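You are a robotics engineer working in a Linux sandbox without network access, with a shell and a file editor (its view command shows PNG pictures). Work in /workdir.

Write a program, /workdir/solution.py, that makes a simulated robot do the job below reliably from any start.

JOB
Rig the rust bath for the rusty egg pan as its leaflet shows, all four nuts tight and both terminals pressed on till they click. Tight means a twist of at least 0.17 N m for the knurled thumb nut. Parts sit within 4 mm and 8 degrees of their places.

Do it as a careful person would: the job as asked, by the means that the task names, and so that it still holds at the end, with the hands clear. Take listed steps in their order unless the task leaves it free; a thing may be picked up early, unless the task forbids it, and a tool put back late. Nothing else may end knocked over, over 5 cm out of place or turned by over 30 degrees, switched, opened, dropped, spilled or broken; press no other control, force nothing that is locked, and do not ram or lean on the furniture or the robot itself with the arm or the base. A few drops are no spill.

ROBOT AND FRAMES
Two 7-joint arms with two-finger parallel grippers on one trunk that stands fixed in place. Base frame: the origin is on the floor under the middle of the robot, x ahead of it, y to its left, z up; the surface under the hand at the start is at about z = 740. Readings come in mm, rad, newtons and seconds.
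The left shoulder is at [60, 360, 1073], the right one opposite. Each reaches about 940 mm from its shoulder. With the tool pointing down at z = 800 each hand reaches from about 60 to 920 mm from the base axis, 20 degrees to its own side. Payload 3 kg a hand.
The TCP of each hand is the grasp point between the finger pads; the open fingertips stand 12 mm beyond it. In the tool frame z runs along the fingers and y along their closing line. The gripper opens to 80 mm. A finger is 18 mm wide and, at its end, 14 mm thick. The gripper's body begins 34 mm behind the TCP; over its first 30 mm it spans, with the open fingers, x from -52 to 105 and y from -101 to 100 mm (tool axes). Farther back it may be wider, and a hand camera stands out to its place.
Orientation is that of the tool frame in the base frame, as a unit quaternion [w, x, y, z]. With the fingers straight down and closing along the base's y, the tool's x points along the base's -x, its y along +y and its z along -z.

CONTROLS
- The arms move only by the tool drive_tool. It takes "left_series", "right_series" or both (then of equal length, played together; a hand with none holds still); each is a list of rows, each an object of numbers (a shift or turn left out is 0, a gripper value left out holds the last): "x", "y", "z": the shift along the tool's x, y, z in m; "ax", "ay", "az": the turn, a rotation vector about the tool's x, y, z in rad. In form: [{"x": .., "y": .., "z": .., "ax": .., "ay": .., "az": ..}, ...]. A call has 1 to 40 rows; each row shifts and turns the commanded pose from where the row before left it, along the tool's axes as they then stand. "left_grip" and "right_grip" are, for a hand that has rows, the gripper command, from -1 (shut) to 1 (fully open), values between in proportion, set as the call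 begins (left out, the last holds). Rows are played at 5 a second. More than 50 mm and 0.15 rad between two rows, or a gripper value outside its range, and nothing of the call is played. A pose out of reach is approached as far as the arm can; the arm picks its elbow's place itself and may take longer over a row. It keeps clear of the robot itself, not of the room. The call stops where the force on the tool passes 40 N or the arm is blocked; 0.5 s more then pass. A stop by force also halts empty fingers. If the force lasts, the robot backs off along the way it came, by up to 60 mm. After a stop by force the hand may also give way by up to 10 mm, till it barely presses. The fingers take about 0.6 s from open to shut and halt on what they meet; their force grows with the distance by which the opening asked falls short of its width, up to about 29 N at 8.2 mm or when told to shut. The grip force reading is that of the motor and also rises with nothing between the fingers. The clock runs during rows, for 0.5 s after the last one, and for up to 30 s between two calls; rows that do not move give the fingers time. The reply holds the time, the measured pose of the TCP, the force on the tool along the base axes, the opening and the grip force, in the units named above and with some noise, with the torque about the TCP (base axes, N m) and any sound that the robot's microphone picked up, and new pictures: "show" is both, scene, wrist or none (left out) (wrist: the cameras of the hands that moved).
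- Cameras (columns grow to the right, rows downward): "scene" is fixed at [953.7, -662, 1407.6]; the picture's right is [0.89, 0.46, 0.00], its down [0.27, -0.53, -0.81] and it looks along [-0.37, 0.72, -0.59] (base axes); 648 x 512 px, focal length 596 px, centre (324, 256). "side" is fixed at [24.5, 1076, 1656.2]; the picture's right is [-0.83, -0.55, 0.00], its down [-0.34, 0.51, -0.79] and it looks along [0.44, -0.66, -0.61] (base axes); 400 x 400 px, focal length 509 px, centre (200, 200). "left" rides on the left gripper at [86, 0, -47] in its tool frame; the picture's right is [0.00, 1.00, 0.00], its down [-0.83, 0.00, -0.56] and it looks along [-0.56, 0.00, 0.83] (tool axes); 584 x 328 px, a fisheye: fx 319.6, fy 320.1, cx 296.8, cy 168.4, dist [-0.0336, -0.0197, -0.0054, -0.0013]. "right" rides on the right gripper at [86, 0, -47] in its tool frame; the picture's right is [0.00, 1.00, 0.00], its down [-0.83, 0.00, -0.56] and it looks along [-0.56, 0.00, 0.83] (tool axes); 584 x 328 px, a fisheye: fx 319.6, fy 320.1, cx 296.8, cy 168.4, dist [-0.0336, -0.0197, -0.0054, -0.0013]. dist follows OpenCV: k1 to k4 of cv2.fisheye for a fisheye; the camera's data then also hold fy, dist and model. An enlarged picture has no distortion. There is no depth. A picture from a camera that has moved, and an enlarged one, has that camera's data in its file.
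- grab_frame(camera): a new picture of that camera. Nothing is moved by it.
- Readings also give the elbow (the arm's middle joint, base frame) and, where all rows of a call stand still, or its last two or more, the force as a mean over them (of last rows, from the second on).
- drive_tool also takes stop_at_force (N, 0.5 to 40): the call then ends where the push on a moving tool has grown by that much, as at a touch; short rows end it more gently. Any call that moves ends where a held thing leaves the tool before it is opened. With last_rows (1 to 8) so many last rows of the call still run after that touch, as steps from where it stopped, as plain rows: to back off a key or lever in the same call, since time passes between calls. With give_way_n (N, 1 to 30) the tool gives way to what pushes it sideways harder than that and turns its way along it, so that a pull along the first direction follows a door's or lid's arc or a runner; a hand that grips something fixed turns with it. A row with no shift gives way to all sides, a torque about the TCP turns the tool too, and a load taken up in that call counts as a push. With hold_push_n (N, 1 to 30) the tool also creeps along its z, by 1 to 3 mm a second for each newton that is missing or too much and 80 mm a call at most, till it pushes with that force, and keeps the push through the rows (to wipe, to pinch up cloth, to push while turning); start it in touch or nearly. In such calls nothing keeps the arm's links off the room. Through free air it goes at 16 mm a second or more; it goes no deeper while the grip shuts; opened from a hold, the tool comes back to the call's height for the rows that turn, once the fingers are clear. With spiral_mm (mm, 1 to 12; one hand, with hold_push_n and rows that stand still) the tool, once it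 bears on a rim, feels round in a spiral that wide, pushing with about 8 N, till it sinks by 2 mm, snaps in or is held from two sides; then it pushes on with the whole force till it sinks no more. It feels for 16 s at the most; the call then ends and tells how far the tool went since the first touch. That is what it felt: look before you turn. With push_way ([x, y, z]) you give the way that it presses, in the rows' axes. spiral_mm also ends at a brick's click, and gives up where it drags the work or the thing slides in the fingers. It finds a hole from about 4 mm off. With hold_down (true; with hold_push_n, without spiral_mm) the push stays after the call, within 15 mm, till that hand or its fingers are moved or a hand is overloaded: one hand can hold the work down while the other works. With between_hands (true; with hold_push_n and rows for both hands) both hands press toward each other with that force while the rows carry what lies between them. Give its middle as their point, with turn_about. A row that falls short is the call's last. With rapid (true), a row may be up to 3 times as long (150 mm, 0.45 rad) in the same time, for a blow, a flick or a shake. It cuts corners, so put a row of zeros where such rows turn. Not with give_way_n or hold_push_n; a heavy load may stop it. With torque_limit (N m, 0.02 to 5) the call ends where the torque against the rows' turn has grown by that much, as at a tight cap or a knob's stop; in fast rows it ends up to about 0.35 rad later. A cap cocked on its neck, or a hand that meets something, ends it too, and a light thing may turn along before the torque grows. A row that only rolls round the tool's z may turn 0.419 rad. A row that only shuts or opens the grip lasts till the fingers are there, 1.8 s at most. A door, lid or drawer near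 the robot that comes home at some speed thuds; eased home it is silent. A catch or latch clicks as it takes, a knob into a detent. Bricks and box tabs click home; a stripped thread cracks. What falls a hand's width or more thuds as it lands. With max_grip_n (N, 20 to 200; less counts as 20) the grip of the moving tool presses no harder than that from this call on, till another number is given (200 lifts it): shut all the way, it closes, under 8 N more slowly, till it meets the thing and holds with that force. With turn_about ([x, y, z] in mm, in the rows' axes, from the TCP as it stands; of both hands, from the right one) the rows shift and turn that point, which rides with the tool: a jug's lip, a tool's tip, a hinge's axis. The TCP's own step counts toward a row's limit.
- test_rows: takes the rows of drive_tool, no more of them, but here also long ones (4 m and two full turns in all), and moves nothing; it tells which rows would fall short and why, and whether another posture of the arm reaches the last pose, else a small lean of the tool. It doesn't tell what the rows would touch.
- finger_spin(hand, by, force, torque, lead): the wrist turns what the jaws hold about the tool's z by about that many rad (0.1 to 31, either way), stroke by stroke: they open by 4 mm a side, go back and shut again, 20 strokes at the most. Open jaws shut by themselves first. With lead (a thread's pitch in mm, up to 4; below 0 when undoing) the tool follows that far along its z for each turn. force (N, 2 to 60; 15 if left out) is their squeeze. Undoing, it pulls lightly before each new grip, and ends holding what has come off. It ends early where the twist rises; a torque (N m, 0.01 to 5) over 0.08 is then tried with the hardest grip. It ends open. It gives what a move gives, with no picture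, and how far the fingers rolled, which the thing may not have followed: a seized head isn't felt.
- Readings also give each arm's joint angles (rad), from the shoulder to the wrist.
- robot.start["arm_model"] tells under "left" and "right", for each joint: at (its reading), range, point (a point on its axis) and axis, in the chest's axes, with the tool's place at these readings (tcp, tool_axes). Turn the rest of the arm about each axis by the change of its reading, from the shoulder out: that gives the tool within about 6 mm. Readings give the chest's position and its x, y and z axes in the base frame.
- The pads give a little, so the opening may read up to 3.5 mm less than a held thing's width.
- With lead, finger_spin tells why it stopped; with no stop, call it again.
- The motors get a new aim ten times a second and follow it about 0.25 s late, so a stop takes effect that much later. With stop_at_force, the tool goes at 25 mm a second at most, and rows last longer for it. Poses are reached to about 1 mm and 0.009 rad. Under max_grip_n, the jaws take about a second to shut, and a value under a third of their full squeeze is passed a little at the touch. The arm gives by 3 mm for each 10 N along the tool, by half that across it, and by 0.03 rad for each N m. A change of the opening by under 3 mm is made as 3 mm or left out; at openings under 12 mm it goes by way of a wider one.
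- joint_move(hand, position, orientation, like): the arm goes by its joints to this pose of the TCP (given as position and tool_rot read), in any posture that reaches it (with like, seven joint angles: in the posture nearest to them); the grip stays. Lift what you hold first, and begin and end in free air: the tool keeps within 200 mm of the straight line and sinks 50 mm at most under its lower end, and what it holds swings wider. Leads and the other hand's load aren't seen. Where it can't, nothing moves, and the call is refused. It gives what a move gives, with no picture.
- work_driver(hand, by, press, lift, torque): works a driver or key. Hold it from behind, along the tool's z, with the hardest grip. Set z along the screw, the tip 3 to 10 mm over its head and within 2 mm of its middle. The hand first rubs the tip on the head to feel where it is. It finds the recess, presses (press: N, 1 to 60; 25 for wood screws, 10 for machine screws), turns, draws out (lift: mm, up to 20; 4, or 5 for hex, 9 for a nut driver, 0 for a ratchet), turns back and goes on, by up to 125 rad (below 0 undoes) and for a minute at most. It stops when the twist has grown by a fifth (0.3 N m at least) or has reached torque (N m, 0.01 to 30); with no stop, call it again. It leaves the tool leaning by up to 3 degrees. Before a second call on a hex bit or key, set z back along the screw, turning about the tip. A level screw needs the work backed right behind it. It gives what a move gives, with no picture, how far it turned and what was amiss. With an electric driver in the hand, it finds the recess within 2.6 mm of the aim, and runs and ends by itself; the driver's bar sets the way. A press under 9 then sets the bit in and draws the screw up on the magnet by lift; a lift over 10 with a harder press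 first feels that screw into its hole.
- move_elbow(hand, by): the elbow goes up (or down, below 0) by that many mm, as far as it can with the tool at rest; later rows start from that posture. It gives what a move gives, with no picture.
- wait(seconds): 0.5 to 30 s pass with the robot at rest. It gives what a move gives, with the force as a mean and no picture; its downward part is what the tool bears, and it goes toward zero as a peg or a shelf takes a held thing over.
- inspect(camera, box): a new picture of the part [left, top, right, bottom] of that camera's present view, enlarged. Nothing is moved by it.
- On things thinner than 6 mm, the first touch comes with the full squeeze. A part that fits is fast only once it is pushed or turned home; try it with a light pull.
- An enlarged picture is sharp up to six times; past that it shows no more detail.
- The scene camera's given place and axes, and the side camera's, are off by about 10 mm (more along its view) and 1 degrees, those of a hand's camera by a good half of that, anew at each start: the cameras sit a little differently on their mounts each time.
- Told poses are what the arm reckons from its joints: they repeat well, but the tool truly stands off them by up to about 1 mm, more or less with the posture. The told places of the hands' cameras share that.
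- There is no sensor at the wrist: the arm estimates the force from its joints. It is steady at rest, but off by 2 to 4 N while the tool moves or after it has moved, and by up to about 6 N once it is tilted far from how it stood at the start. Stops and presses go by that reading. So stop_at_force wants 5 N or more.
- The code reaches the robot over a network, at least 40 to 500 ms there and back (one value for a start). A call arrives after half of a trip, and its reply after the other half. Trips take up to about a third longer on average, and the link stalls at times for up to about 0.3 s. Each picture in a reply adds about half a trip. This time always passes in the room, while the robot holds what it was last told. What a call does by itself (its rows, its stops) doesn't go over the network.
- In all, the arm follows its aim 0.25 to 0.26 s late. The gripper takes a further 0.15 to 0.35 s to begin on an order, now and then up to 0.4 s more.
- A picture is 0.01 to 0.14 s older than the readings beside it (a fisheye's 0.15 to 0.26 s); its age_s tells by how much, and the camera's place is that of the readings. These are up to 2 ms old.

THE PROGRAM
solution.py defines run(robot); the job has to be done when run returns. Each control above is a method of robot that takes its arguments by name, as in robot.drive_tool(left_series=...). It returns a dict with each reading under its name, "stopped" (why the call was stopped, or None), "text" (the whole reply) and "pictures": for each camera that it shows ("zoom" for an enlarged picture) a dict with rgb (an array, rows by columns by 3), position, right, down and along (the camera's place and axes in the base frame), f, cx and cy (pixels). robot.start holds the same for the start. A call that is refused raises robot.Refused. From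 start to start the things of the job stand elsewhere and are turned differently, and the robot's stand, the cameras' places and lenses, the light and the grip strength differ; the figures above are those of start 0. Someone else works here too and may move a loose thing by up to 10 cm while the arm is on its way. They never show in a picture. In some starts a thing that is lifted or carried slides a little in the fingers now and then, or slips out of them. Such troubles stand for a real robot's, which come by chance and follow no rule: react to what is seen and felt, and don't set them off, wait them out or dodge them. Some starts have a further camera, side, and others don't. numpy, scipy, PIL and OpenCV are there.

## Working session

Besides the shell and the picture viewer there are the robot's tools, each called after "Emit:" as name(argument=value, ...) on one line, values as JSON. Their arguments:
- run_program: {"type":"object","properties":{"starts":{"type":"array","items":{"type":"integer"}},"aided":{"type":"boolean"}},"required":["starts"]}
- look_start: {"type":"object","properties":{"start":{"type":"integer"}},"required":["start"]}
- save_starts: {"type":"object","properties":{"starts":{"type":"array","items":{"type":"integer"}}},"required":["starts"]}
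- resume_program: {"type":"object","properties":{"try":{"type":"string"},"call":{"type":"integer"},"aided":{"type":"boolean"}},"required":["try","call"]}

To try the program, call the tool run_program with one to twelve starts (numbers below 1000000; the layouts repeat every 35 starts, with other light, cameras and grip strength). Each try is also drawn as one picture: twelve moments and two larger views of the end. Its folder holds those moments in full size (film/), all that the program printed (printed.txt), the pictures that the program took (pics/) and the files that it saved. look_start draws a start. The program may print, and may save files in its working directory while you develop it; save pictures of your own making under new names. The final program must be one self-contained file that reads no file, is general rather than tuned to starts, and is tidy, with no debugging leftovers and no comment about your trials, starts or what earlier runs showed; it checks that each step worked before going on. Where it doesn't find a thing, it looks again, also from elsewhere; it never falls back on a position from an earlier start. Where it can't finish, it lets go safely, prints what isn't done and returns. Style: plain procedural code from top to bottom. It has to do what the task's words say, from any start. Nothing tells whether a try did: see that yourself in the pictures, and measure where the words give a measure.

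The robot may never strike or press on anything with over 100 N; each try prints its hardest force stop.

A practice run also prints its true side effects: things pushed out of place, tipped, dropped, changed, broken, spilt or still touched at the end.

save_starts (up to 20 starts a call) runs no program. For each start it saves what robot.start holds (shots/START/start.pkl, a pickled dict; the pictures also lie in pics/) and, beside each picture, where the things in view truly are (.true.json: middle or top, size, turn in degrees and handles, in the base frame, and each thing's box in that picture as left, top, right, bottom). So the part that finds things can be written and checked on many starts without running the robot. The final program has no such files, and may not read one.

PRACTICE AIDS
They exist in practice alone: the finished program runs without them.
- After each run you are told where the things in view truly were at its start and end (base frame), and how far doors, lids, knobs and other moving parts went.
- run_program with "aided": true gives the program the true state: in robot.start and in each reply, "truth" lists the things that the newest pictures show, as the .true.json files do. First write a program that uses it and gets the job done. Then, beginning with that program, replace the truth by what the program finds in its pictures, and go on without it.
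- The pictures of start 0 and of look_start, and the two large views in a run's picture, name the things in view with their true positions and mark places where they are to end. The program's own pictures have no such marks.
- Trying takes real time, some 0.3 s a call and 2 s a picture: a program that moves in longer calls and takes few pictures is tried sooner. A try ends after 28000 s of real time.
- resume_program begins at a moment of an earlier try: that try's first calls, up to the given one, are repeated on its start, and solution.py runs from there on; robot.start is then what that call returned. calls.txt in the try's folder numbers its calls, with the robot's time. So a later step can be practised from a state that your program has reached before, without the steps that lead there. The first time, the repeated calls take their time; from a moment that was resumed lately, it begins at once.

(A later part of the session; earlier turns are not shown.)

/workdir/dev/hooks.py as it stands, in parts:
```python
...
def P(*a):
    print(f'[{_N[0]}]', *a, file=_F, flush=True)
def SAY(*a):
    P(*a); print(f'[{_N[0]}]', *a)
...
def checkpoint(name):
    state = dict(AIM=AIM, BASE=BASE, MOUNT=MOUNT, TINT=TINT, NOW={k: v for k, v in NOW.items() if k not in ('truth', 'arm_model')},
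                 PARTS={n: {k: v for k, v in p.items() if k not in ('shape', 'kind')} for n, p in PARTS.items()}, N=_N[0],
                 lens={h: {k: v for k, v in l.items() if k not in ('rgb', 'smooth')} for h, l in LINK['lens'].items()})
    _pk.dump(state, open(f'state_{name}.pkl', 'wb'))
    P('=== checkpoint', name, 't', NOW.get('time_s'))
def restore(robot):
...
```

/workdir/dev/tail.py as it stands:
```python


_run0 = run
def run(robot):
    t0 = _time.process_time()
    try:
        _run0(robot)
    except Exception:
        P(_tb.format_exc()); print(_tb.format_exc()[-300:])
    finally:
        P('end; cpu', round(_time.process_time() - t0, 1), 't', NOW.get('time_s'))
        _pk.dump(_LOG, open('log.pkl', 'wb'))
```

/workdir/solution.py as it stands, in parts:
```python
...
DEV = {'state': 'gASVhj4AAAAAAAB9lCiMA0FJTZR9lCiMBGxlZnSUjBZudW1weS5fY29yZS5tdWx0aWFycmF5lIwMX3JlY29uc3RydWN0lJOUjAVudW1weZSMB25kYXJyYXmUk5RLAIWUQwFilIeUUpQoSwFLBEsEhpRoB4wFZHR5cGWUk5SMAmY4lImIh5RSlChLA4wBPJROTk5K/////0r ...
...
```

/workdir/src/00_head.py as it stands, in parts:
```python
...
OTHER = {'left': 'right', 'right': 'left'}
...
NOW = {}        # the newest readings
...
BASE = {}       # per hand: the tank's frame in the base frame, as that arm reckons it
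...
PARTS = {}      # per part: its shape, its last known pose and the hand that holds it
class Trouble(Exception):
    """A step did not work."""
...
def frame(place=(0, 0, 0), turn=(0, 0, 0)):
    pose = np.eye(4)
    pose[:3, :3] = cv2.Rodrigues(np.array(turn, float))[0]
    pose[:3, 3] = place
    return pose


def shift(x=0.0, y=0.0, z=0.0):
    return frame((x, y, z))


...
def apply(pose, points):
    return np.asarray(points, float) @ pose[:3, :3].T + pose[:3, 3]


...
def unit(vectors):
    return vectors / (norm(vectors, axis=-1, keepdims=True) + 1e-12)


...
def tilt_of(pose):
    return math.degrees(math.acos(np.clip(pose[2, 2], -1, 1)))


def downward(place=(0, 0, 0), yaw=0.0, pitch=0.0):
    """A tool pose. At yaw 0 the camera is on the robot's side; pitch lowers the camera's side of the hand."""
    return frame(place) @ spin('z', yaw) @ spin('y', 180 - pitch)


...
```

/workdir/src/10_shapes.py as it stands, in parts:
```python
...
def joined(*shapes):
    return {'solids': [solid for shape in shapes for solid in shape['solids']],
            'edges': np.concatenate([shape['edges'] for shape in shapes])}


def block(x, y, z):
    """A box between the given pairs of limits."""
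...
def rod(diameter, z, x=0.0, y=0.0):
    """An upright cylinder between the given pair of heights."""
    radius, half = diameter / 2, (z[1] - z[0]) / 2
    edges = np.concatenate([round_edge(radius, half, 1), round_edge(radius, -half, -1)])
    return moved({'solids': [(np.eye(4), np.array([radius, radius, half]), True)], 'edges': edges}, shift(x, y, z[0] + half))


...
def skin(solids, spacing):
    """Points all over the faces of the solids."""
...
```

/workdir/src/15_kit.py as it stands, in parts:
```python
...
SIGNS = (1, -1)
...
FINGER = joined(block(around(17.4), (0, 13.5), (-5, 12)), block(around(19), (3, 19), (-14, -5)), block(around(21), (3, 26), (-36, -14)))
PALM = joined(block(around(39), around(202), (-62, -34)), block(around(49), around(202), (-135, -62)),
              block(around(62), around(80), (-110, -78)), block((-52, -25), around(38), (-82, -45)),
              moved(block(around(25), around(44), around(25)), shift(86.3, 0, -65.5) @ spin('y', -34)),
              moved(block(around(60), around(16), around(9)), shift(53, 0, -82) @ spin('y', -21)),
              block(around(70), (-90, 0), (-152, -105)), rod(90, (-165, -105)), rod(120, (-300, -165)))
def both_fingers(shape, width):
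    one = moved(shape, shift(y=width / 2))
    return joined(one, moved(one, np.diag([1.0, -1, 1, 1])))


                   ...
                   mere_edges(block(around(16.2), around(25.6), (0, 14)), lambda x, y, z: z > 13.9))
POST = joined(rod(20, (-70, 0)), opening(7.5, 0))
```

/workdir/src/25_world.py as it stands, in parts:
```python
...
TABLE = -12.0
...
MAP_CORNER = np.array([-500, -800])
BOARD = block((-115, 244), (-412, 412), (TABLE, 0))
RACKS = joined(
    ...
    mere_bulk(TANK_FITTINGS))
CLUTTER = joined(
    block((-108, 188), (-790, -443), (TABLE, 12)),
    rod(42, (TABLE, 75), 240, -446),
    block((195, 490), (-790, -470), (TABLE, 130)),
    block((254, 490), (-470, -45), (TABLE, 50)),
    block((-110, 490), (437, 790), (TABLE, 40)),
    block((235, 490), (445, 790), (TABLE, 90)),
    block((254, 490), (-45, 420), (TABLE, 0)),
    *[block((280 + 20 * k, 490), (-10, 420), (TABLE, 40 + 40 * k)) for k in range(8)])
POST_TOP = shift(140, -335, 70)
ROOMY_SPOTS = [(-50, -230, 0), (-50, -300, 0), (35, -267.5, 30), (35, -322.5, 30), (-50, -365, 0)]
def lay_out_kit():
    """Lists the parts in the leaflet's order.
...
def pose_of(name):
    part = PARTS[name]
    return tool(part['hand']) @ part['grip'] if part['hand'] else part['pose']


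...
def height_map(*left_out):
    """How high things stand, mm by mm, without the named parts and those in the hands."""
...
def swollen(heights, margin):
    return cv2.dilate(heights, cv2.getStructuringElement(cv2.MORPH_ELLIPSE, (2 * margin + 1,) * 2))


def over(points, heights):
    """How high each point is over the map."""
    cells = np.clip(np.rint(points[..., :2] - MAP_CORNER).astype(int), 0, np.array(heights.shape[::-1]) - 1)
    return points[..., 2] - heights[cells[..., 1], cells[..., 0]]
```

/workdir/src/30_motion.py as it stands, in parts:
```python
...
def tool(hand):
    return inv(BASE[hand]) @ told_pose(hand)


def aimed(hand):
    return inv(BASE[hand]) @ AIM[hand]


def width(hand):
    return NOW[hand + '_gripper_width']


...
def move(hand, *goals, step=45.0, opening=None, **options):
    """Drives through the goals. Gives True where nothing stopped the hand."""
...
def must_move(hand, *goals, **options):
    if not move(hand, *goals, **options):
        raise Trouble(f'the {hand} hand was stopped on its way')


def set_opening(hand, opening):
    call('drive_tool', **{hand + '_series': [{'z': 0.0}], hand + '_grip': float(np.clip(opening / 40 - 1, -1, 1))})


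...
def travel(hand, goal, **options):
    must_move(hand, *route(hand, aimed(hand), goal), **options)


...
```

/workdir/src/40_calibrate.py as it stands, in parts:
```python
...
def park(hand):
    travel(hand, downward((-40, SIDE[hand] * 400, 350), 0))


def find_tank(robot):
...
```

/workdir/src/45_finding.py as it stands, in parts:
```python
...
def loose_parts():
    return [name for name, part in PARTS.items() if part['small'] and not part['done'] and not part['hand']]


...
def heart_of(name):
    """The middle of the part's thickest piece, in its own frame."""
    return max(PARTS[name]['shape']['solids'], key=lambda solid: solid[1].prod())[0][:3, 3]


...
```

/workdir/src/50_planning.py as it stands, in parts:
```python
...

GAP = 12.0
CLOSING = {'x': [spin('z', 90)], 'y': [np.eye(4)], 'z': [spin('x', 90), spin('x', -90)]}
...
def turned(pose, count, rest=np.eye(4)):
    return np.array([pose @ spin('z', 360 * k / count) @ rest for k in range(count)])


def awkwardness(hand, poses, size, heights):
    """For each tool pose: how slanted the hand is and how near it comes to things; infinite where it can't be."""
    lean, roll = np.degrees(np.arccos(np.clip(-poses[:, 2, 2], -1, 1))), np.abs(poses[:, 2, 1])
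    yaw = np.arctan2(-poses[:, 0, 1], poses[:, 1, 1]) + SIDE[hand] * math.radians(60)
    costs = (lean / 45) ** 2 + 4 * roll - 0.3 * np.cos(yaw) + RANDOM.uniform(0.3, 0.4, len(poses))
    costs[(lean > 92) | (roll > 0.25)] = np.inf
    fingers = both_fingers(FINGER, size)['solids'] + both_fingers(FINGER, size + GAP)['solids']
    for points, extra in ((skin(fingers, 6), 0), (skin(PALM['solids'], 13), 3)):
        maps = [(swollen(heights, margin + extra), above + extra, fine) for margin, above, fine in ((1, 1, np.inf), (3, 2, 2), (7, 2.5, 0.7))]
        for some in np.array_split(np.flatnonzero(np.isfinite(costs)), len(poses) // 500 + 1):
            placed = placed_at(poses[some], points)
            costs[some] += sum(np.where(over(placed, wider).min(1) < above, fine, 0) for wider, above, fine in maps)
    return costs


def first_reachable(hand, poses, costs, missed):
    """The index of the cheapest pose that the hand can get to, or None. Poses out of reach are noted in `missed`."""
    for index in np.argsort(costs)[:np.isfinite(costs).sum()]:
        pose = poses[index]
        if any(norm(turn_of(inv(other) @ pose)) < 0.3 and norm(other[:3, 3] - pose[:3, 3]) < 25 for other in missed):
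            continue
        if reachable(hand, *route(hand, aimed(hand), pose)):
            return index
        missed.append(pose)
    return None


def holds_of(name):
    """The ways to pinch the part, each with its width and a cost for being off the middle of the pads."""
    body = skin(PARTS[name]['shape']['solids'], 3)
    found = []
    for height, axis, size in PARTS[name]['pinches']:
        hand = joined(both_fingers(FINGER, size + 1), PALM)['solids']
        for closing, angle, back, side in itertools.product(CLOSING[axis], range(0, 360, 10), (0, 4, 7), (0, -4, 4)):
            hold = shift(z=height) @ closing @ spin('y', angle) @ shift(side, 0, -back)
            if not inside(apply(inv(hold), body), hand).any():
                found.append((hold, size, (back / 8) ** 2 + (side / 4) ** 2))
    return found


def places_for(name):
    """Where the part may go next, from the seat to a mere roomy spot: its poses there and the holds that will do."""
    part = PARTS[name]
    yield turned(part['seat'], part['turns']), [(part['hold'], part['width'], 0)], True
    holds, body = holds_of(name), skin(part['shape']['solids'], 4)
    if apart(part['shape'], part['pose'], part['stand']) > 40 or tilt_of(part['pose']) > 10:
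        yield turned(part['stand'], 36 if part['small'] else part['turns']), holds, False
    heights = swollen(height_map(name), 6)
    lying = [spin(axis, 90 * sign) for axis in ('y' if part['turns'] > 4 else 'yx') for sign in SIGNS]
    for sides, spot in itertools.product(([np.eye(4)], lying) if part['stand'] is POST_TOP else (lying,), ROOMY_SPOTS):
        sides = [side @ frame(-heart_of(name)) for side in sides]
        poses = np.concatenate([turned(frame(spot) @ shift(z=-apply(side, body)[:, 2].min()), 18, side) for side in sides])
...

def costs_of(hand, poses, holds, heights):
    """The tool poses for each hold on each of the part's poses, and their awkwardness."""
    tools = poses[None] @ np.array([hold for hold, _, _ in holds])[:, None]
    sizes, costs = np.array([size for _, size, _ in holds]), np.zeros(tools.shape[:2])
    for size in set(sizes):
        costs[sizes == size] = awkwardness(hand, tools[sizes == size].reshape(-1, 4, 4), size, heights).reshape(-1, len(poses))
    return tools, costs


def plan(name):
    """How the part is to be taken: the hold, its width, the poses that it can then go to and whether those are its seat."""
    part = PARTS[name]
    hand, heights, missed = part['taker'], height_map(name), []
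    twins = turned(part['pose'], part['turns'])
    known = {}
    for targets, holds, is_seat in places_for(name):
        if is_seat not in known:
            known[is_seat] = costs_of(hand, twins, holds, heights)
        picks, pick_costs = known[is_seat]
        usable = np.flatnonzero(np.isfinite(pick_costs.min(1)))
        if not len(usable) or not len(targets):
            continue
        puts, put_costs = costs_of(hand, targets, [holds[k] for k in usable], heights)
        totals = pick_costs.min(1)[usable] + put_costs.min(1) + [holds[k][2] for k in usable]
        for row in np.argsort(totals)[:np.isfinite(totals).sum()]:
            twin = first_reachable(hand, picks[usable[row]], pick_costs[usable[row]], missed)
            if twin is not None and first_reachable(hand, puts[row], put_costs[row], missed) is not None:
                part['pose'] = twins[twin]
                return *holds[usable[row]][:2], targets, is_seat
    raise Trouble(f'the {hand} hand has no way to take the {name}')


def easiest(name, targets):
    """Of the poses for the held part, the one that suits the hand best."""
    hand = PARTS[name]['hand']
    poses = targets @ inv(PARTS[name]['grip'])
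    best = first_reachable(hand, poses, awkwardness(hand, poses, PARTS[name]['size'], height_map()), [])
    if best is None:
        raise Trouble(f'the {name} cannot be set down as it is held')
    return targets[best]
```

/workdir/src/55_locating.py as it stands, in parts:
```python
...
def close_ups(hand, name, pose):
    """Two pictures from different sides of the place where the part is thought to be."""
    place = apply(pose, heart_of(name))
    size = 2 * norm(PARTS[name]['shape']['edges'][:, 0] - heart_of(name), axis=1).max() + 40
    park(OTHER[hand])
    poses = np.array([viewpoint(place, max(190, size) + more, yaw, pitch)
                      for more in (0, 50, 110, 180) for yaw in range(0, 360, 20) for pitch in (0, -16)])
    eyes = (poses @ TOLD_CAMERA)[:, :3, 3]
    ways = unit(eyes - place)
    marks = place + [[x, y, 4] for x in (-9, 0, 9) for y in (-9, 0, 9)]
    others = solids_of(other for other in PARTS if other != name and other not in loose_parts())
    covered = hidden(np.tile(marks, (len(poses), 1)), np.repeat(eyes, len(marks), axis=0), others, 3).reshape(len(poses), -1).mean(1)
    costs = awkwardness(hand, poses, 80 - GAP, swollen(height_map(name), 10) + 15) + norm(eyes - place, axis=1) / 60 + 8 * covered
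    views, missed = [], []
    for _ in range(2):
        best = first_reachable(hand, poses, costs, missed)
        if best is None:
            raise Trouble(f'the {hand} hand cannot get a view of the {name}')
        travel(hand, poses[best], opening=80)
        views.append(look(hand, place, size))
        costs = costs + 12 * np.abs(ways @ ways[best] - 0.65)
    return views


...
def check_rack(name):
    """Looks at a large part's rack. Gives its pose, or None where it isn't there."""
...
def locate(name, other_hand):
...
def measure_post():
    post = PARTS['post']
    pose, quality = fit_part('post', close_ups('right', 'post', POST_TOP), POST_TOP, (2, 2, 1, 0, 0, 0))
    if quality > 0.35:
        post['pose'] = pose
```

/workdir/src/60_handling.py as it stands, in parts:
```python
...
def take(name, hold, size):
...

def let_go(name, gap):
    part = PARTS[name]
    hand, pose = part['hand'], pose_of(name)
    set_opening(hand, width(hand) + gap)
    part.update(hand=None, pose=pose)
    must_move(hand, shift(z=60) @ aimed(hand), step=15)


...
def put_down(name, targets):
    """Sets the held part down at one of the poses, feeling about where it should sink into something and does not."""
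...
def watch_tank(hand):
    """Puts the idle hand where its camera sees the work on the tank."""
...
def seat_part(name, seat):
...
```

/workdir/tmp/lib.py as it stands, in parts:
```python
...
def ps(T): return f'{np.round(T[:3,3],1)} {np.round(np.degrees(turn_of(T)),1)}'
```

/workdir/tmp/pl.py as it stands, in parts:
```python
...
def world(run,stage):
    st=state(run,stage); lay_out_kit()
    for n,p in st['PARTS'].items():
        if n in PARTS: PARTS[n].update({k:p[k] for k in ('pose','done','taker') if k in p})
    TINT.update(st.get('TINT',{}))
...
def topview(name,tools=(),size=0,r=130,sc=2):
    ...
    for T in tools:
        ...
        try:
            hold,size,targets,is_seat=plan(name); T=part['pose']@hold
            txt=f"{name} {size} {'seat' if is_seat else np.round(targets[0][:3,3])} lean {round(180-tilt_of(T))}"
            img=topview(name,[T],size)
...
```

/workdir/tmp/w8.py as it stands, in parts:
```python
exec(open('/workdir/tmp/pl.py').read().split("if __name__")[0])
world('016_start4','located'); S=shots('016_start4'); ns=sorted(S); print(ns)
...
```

View /workdir/tmp/a.png

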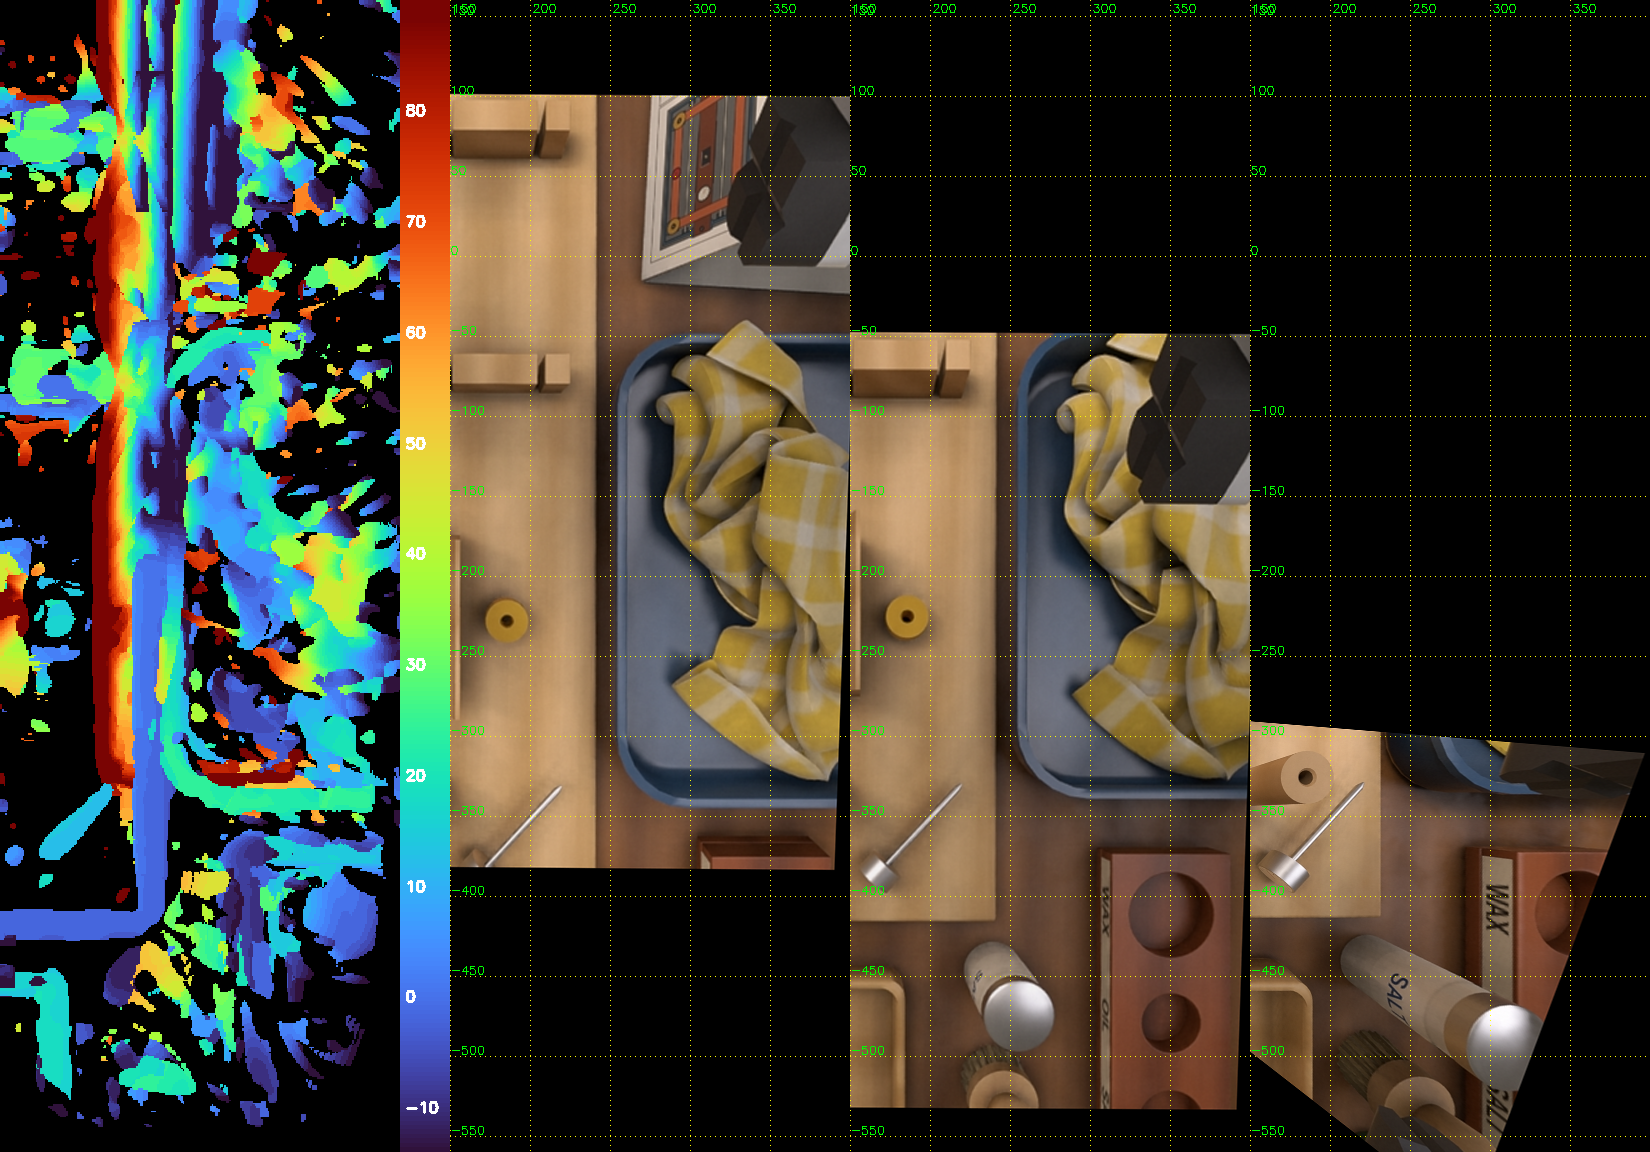

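```bash
cd /workdir && python3 - <<'E'
def sub(f,a,b):
    s=open(f).read(); assert s.count(a)==1,(f,a,s.count(a)); open(f,'w').write(s.replace(a,b))
s=open('src/25_world.py').read()
i=s.index('CLUTTER = ');j=s.index("    block((-110, 490), (437")
s=s[:i]+'''CLUTTER = joined(
    block((-108, 184), (-790, -445), (TABLE, 18)),
    rod(40, (TABLE, 73), 240, -449),
    block((212, 490), (-790, -490), (TABLE, 130)),
    block((300, 490), (-490, -367), (TABLE, 20)),
    block((251, 490), (-342, -47), (TABLE, 27)),
    block((320, 490), (-330, -40), (TABLE, 55)),
'''+s[j:]
s=s.replace("block((254, 490), (-45, 420), (TABLE, 0))","block((266, 490), (-15, 420), (TABLE, 15))").replace("BOARD = block((-115, 244), (-412, 412)","BOARD = block((-115, 240), (-415, 415)")
s=s.replace("POST_TOP = shift(140, -335, 70)","POST_TOP = shift(140, -335, 72)")
open('src/25_world.py','w').write(s)
sub('src/15_kit.py','rod(20, (-70, 0))','rod(20, (-72, 0))')
sub('src/50_planning.py','GAP = 12.0','GAP = 9.0')
sub('src/50_planning.py','''def awkwardness(hand, poses, size, heights):''','''def room_in(heights):
    """The height map widened by each of the margins that a hand wants."""
    return {margin: swollen(heights, margin) for margin in (2, 4, 5, 7, 8, 11)}


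def awkwardness(hand, poses, size, room):''')
sub('src/50_planning.py','''        maps = [(swollen(heights, margin + extra), above + extra, fine) for margin, above, fine in ((1, 1, np.inf), (3, 2, 2), (7, 2.5, 0.7))]
''','')
sub('src/50_planning.py','''            costs[some] += sum(np.where(over(placed, wider).min(1) < above, fine, 0) for wider, above, fine in maps)''',
'''            for margin, above, fine in ((2, 1, np.inf), (4, 1.8, 1.5), (8, 2.4, 0.6)):
                costs[some] += np.where(over(placed, room[margin + extra]).min(1) < above + extra, fine, 0)''')
s=open('src/50_planning.py').read()
s=s.replace("def costs_of(hand, poses, holds, heights)","def costs_of(hand, poses, holds, room)").replace("size, heights).reshape","size, room).reshape")
s=s.replace("hand, heights, missed = part['taker'], height_map(name), []","hand, room, missed = part['taker'], room_in(height_map(name)), []").replace("holds, heights)","holds, room)").replace("usable], heights)","usable], room)")
s=s.replace("PARTS[name]['size'], height_map())","PARTS[name]['size'], room_in(height_map()))")
s=s.replace("""    raise Trouble(f'the {hand} hand has no way to take the {name}')
""",'''    return None


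def plan_drag(name):
    """A tool pose with the shut fingertips on the part's top, and a shift that takes the part to where it can be pinched."""
    part = PARTS[name]
    hand, pose, room = part['taker'], part['pose'], room_in(height_map(name))
    heart, body = apply(pose, heart_of(name)), apply(pose, skin(part['shape']['solids'], 3))
    poses = np.array([downward((*heart[:2], body[:, 2].max()), yaw, pitch) @ shift(-7.5 * np.sign(pitch), 0, -12)
                      for yaw in range(0, 360, 10) for pitch in (0, 15, -15, 30, -30, -45)])
    rolls = part['turns'] > 4 and tilt_of(pose) > 20
    ways = [sign * unit(pose[:3, 2] * [1, 1, 0]) for sign in SIGNS] if rolls else turned(np.eye(4), 12)[:, :3, 0]
    holds = [hold for hold in holds_of(name) if 0 < hold[2] < 0.5][::2]
    ground, options = height_map(name), []
    for way in (length * direction for direction in ways for length in (15, 28, 42, 60)):
        stages = np.linspace(0.25, 1, 4)[:, None] * way
        underfoot = over(heart + 1.2 * stages, ground) - over(heart, ground)
        if over(body + stages[:, None], room[2]).min() < -3 or underfoot.max() > 3:
            continue
        costs = np.max([awkwardness(hand, frame(share * way) @ poses, -GAP / 2, room) for share in (0, 0.5, 1)], axis=0)
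        after = costs_of(hand, frame(way) @ turned(pose, part['turns']), holds, room)[1].min() if np.isfinite(costs.min()) else np.inf
        options += [(cost + after + norm(way) / 30, start, way) for cost, start in zip(costs, poses)]
    best = first_reachable(hand, [start for _, start, _ in options], np.array([cost for cost, _, _ in options]), [])
    if best is None:
        raise Trouble(f'the {hand} hand cannot get at the {name}')
    return options[best][1:]
''')
s=s.replace('''    """How the part is to be taken: the hold, its width, the poses that it can then go to and whether those are its seat."""''','''    """How the part is to be taken, if it can be: the hold, its width, the poses that it can go to and whether those are its seat."""''')
open('src/50_planning.py','w').write(s)
sub('src/55_locating.py',"swollen(height_map(name), 10) + 15)","room_in(swollen(height_map(name), 10) + 15))")
sub('src/60_handling.py','''def let_go(''','''def drag(name):
    """Draws a part that the fingers can't get round into the open, with the shut fingertips on its top."""
    hand = PARTS[name]['taker']
    start, way = plan_drag(name)
    travel(hand, shift(z=15) @ start, opening=0)
    if move(hand, shift(z=-6) @ start, step=3, stop_at_force=5):
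        raise Trouble(f'the {name} is no longer where it was')
    pressed = shift(z=-2) @ tool(hand)
    move(hand, pressed, frame(way) @ pressed, step=4)
    must_move(hand, shift(z=40) @ aimed(hand), step=15)
    PARTS[name]['pose'] = frame(way) @ PARTS[name]['pose']


def let_go(''')
E
cat > src/70_job.py <<'E'
# ---------------------------------------------------------------- the job

def advance(name, failures):
    """Takes the part one step nearer to its seat: into the open, to a better stand or onto the seat itself."""
    part = PARTS[name]
    if part['small']:
        locate(name, other_hand=failures in (2, 4))
        way = plan(name)
    else:
        watch_tank(OTHER[part['taker']])
        part['pose'] = check_rack(name)
        if part['pose'] is None:
            raise Trouble(f'the {name} is not in its rack')
        way = part['hold'], part['width'], None, True
    if way is None:
        return drag(name)
    hold, size, targets, is_seat = way
    take(name, hold, size)
    if is_seat:
        seat_part(name, part['seat'] if targets is None else easiest(name, targets))
    else:
        put_down(name, targets)


def recover(name):
    """Gets the hand clear after a step that failed. A part that is still held goes back to its stand."""
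    part = PARTS[name]
    hand = part['taker']
    if abs(width(hand) - part.get('size', 0)) > 2.5:
        part['hand'] = None
    if not part['hand']:
        set_opening(hand, max(width(hand), part.get('size', 0)) + GAP)
    move(hand, shift(z=40) @ tool(hand), step=15)
    if part['hand']:
        put_down(name, turned(part['stand'], 36 if part['small'] else 1))


def install(name):
    failures = 0
    for _ in range(12):
        try:
            advance(name, failures)
        except Trouble as trouble:
            print(f'Trying again: {trouble}.')
            failures += 1
            recover(name)
        if PARTS[name]['done']:
            return
        if failures > 5:
            break
    raise Trouble(f'the {name} could not be fitted')


def run(robot):
    lay_out_kit()
    try:
        find_tank(robot)
        for name in [name for name, part in PARTS.items() if not part['done']]:
            if name == 'thermometer':
                measure_post()
            install(name)
    except (Trouble, robot.Refused) as trouble:
        print(f'Stopping: {trouble}.')
    for hand in BASE:
        park(hand)
    undone = [name for name, part in PARTS.items() if not part['done']]
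    print('Not done: ' + ', '.join(undone) if undone else 'The rust bath is rigged.')
E
python3 - <<'E'
s=open('/workdir/tmp/pl.py').read()
s=s.replace("""            hold,size,targets,is_seat=plan(name); T=part['pose']@hold
""","""            way=plan(name)
            if way is None:
                T,d=plan_drag(name); txt=f'{name} drag {np.round(d[:2])} lean {round(180-tilt_of(T))}'; print(txt,f'{time.time()-t:.1f}s')
                img=topview(name,[T],-GAP); cv2.putText(img,txt,(5,20),0,0.6,(255,255,255),2); ims.append(img)
                part['pose']=frame(d)@part['pose']; way=plan(name)
            hold,size,targets,is_seat=way; T=part['pose']@hold
""")
open('/workdir/tmp/pl.py','w').write(s)
E
python3 tmp/pl.py 016_start4 located
```

```text
thermometer 3.6 [ -63. -157.   12.] lean 14 3.0s
nut 1 25.5 seat lean 0 0.1s
nut 2 25.5 seat lean 0 0.1s
nut 3 25.5 [ 140. -335.   72.] lean 10 3.1s
nut 4 NONE 9.1s
black cap NONE 8.2s
red cap 19 [ 140. -335.   72.] lean 0 3.0s
```

View /workdir/tmp/a.png

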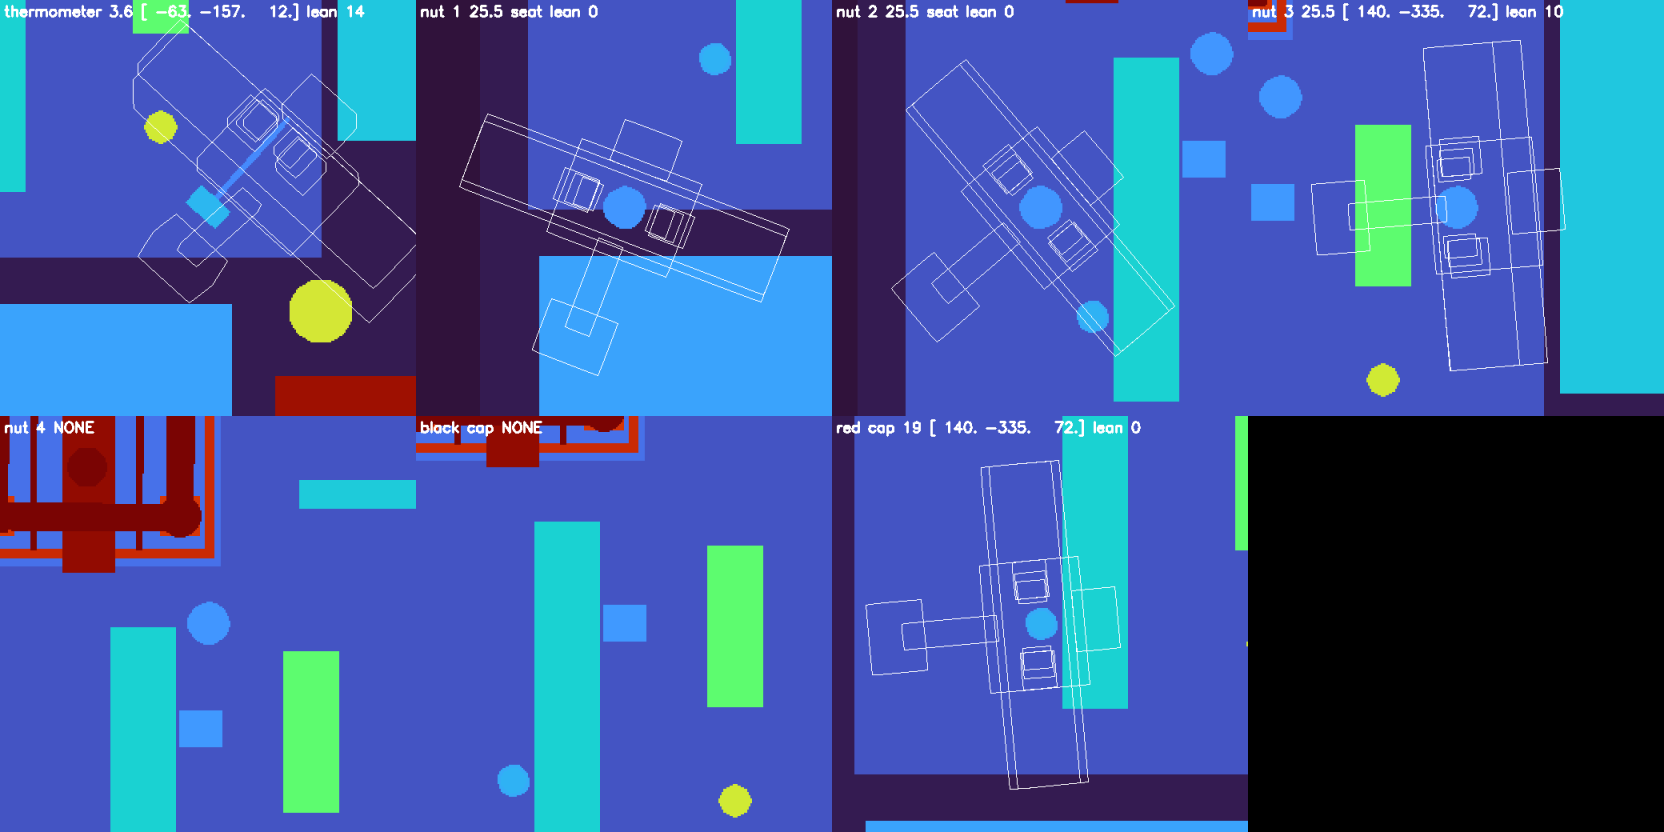

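```bash
cd /workdir && sed -i 's/if 0 < hold\[2\] < 0.5\]\[::2\]/if 0.3 < hold[2] < 0.9]/; s/range(0, 360, 10), (0, 4, 7), (0, -4, 4))/range(0, 360, 10), (0, 4, 7.5), (0, -4, 4))/' src/50_planning.py && python3 tmp/pl.py 016_start4 located
cat > dev/e8.py <<'E'
_plan0=plan
def plan(name):
    t=_time.process_time(); w=_plan0(name); part=PARTS[name]
    if w: P('PLAN',name,part['taker'],'size',w[1],'seat' if w[3] else np.round(w[2][0][:3,3]),'pick',ps(part['pose']@w[0]),'lean',round(180-tilt_of(part['pose']@w[0])),f'{_time.process_time()-t:.1f}s')
    return w
_pd0=plan_drag
def plan_drag(name):
    s,w=_pd0(name); P('DRAG',name,ps(s),'lean',round(180-tilt_of(s)),w); return s,w
_lg0=let_go
def let_go(name,gap):
    h=PARTS[name]['hand']; P('let go',name,ps(pose_of(name)),'lean',round(180-tilt_of(tool(h))),'w',width(h),'F',NOW[h+'_ft_force']); _lg0(name,gap)
_adv0=advance
def advance(name,f):
    P('--- advance',name,f,'t',NOW['time_s'])
    try: _adv0(name,f)
    except Trouble as e: P('TROUBLE',e); raise
def run(robot):
    restore(robot)
    if DEV['stage']=='links': measure_post(); checkpoint('post')
    for name in DEV.get('only') or loose_parts():
        try: install(name)
        except Trouble as e: SAY('GIVE UP',e); break
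        checkpoint(name.replace(' ',''))
E
./build.py dev e8.py resume 016_start4 located "only=['thermometer','nut 1','nut 4']" ovq=0.3
```

```text
thermometer 3.6 [ -63. -157.   12.] lean 14 3.2s
nut 1 25.5 seat lean 0 0.1s
nut 2 25.5 seat lean 0 0.1s
nut 3 25.5 [ 140. -335.   72.] lean 10 3.1s
nut 4 NONE 8.4s
black cap 22 [ -61. -230.    8.] lean 9 2.6s
red cap 19 [ 140. -335.   72.] lean 0 3.0s
try 016_start4 call 367
```

```bash
cd /workdir && cat > tmp/w9.py <<'E'
exec(open('/workdir/tmp/pl.py').read().split("if __name__")[0])
world('016_start4','located')
name='nut 4'; pose=PARTS[name]['pose']; room=room_in(height_map(name)); heart=apply(pose,heart_of(name))
for pitch in (0,10,15,20,30):
  for yaw in (80,90,100,110):
    T=downward((*heart[:2],15),yaw,pitch)@shift(-7.5*np.sign(pitch),0,-12)
    print(pitch,yaw,[round(float(over(apply(T,skin([s],5)),room[5]).min())) for s in PALM['solids']],round(float(over(apply(T,skin(both_fingers(FINGER,4)['solids'],5)),room[2]).min())))
E
python3 tmp/w9.py
```

```text
0 80 [-71, -43, -15, -80, 45, 64, 82, 12, 40] 2
0 90 [11, 39, 75, -80, 45, 79, 82, 12, 40] 2
0 100 [31, 39, 55, -48, 67, 79, 12, 12, 40] 2
0 110 [31, 59, 55, -48, 25, 87, 12, 12, 40] 2
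10 80 [-68, -39, 70, -41, 30, 50, 75, 82, 81] 1
10 90 [8, 35, 70, -40, 30, 67, 75, 79, 133] 1
10 100 [17, 35, 50, -41, 56, 67, 75, 77, 81] 1
10 110 [28, 35, 50, -41, 10, 79, 75, 75, 81] 2
15 80 [-65, -37, 66, -37, 22, 43, 71, 88, 132] 1
15 90 [6, 32, 66, -36, 22, 65, 71, 76, 127] 1
15 100 [6, 32, 46, -36, 52, 65, 71, 72, 124] 1
15 110 [24, 32, 46, -37, 2, 73, 71, 70, 123] 2
20 80 [4, 29, 62, -31, 13, 35, 66, 82, 127] 0
20 90 [4, 29, 62, -31, 13, 61, 66, 72, 119] 0
20 100 [4, 29, 42, -31, 8, 61, 66, 67, 115] 0
20 110 [9, 29, 42, -31, -7, 21, 66, 64, 114] 2
30 80 [-1, 21, 51, 55, -4, 18, 53, 68, 112] -1
30 90 [-1, 21, 51, 51, -4, 48, 53, 62, 101] -1
30 100 [-1, 21, 31, 51, -17, 48, 53, 52, 95] -1
30 110 [-1, 21, 31, 51, -24, -2, 53, 49, 92] 3
```

```bash
cd /workdir && wc -l src/* dev/* && cat build.py
```

```text
   83 src/00_head.py
  103 src/10_shapes.py
   55 src/15_kit.py
  158 src/20_vision.py
  100 src/25_world.py
  120 src/30_motion.py
   98 src/40_calibrate.py
  142 src/45_finding.py
  137 src/50_planning.py
  128 src/55_locating.py
  192 src/60_handling.py
   67 src/70_job.py
   29 dev/common.py
   55 dev/e1.py
   76 dev/e2.py
   42 dev/e3.py
   30 dev/e4.py
   17 dev/e5.py
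   12 dev/e6.py
    8 dev/e7.py
   23 dev/e8.py
   87 dev/hooks.py
   12 dev/tail.py
 1774 total
#!/usr/bin/env python3
"""build.py final | build.py dev [exp.py] [resume RUN STAGE] [k=v]"""
import sys, glob, base64, pickle
src = '\n\n'.join(open(f).read() for f in sorted(glob.glob('/workdir/src/*.py')))
a = sys.argv[1:]
if a[0] == 'dev':
    DEV = {}
    if 'resume' in a:
        i = a.index('resume'); run = sorted(glob.glob(f'/workdir/runs/{a[i+1]}*'))[-1]
        raw = open(glob.glob(f'{run}/**/state_{a[i+2]}.pkl', recursive=True)[0], 'rb').read()
        DEV.update(state=base64.b64encode(raw).decode(), stage=a[i+2])
        if 'TINT' not in pickle.loads(raw):
            g = {}; exec(open('/workdir/tmp/lib.py').read(), g); r = a[i+1]
            g['state'](r, 'tank'); g['lay_out_kit'](); S = g['shots'](r); ns = sorted(S)
            DEV['tint'] = {h: [float(t) for t in g['board_tint'](h, [g['getview'](S, n) for n in k])] for h, k in (('left', ns[:4]), ('right', ns[4:8]))}
        print('try', run.split('/')[-1], 'call', pickle.loads(raw)['N'])
    DEV.update({s.split('=')[0]: eval(s.split('=')[1]) for s in a if '=' in s})
    src += open('/workdir/dev/hooks.py').read() + f'\nDEV = {DEV!r}\n'
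    for s in a:
        if s.endswith('.py'): src += '\n' + open('/workdir/dev/' + s).read()
    src += open('/workdir/dev/tail.py').read()
compile(src, 'solution.py', 'exec')
open('/workdir/solution.py', 'w').write(src)
```

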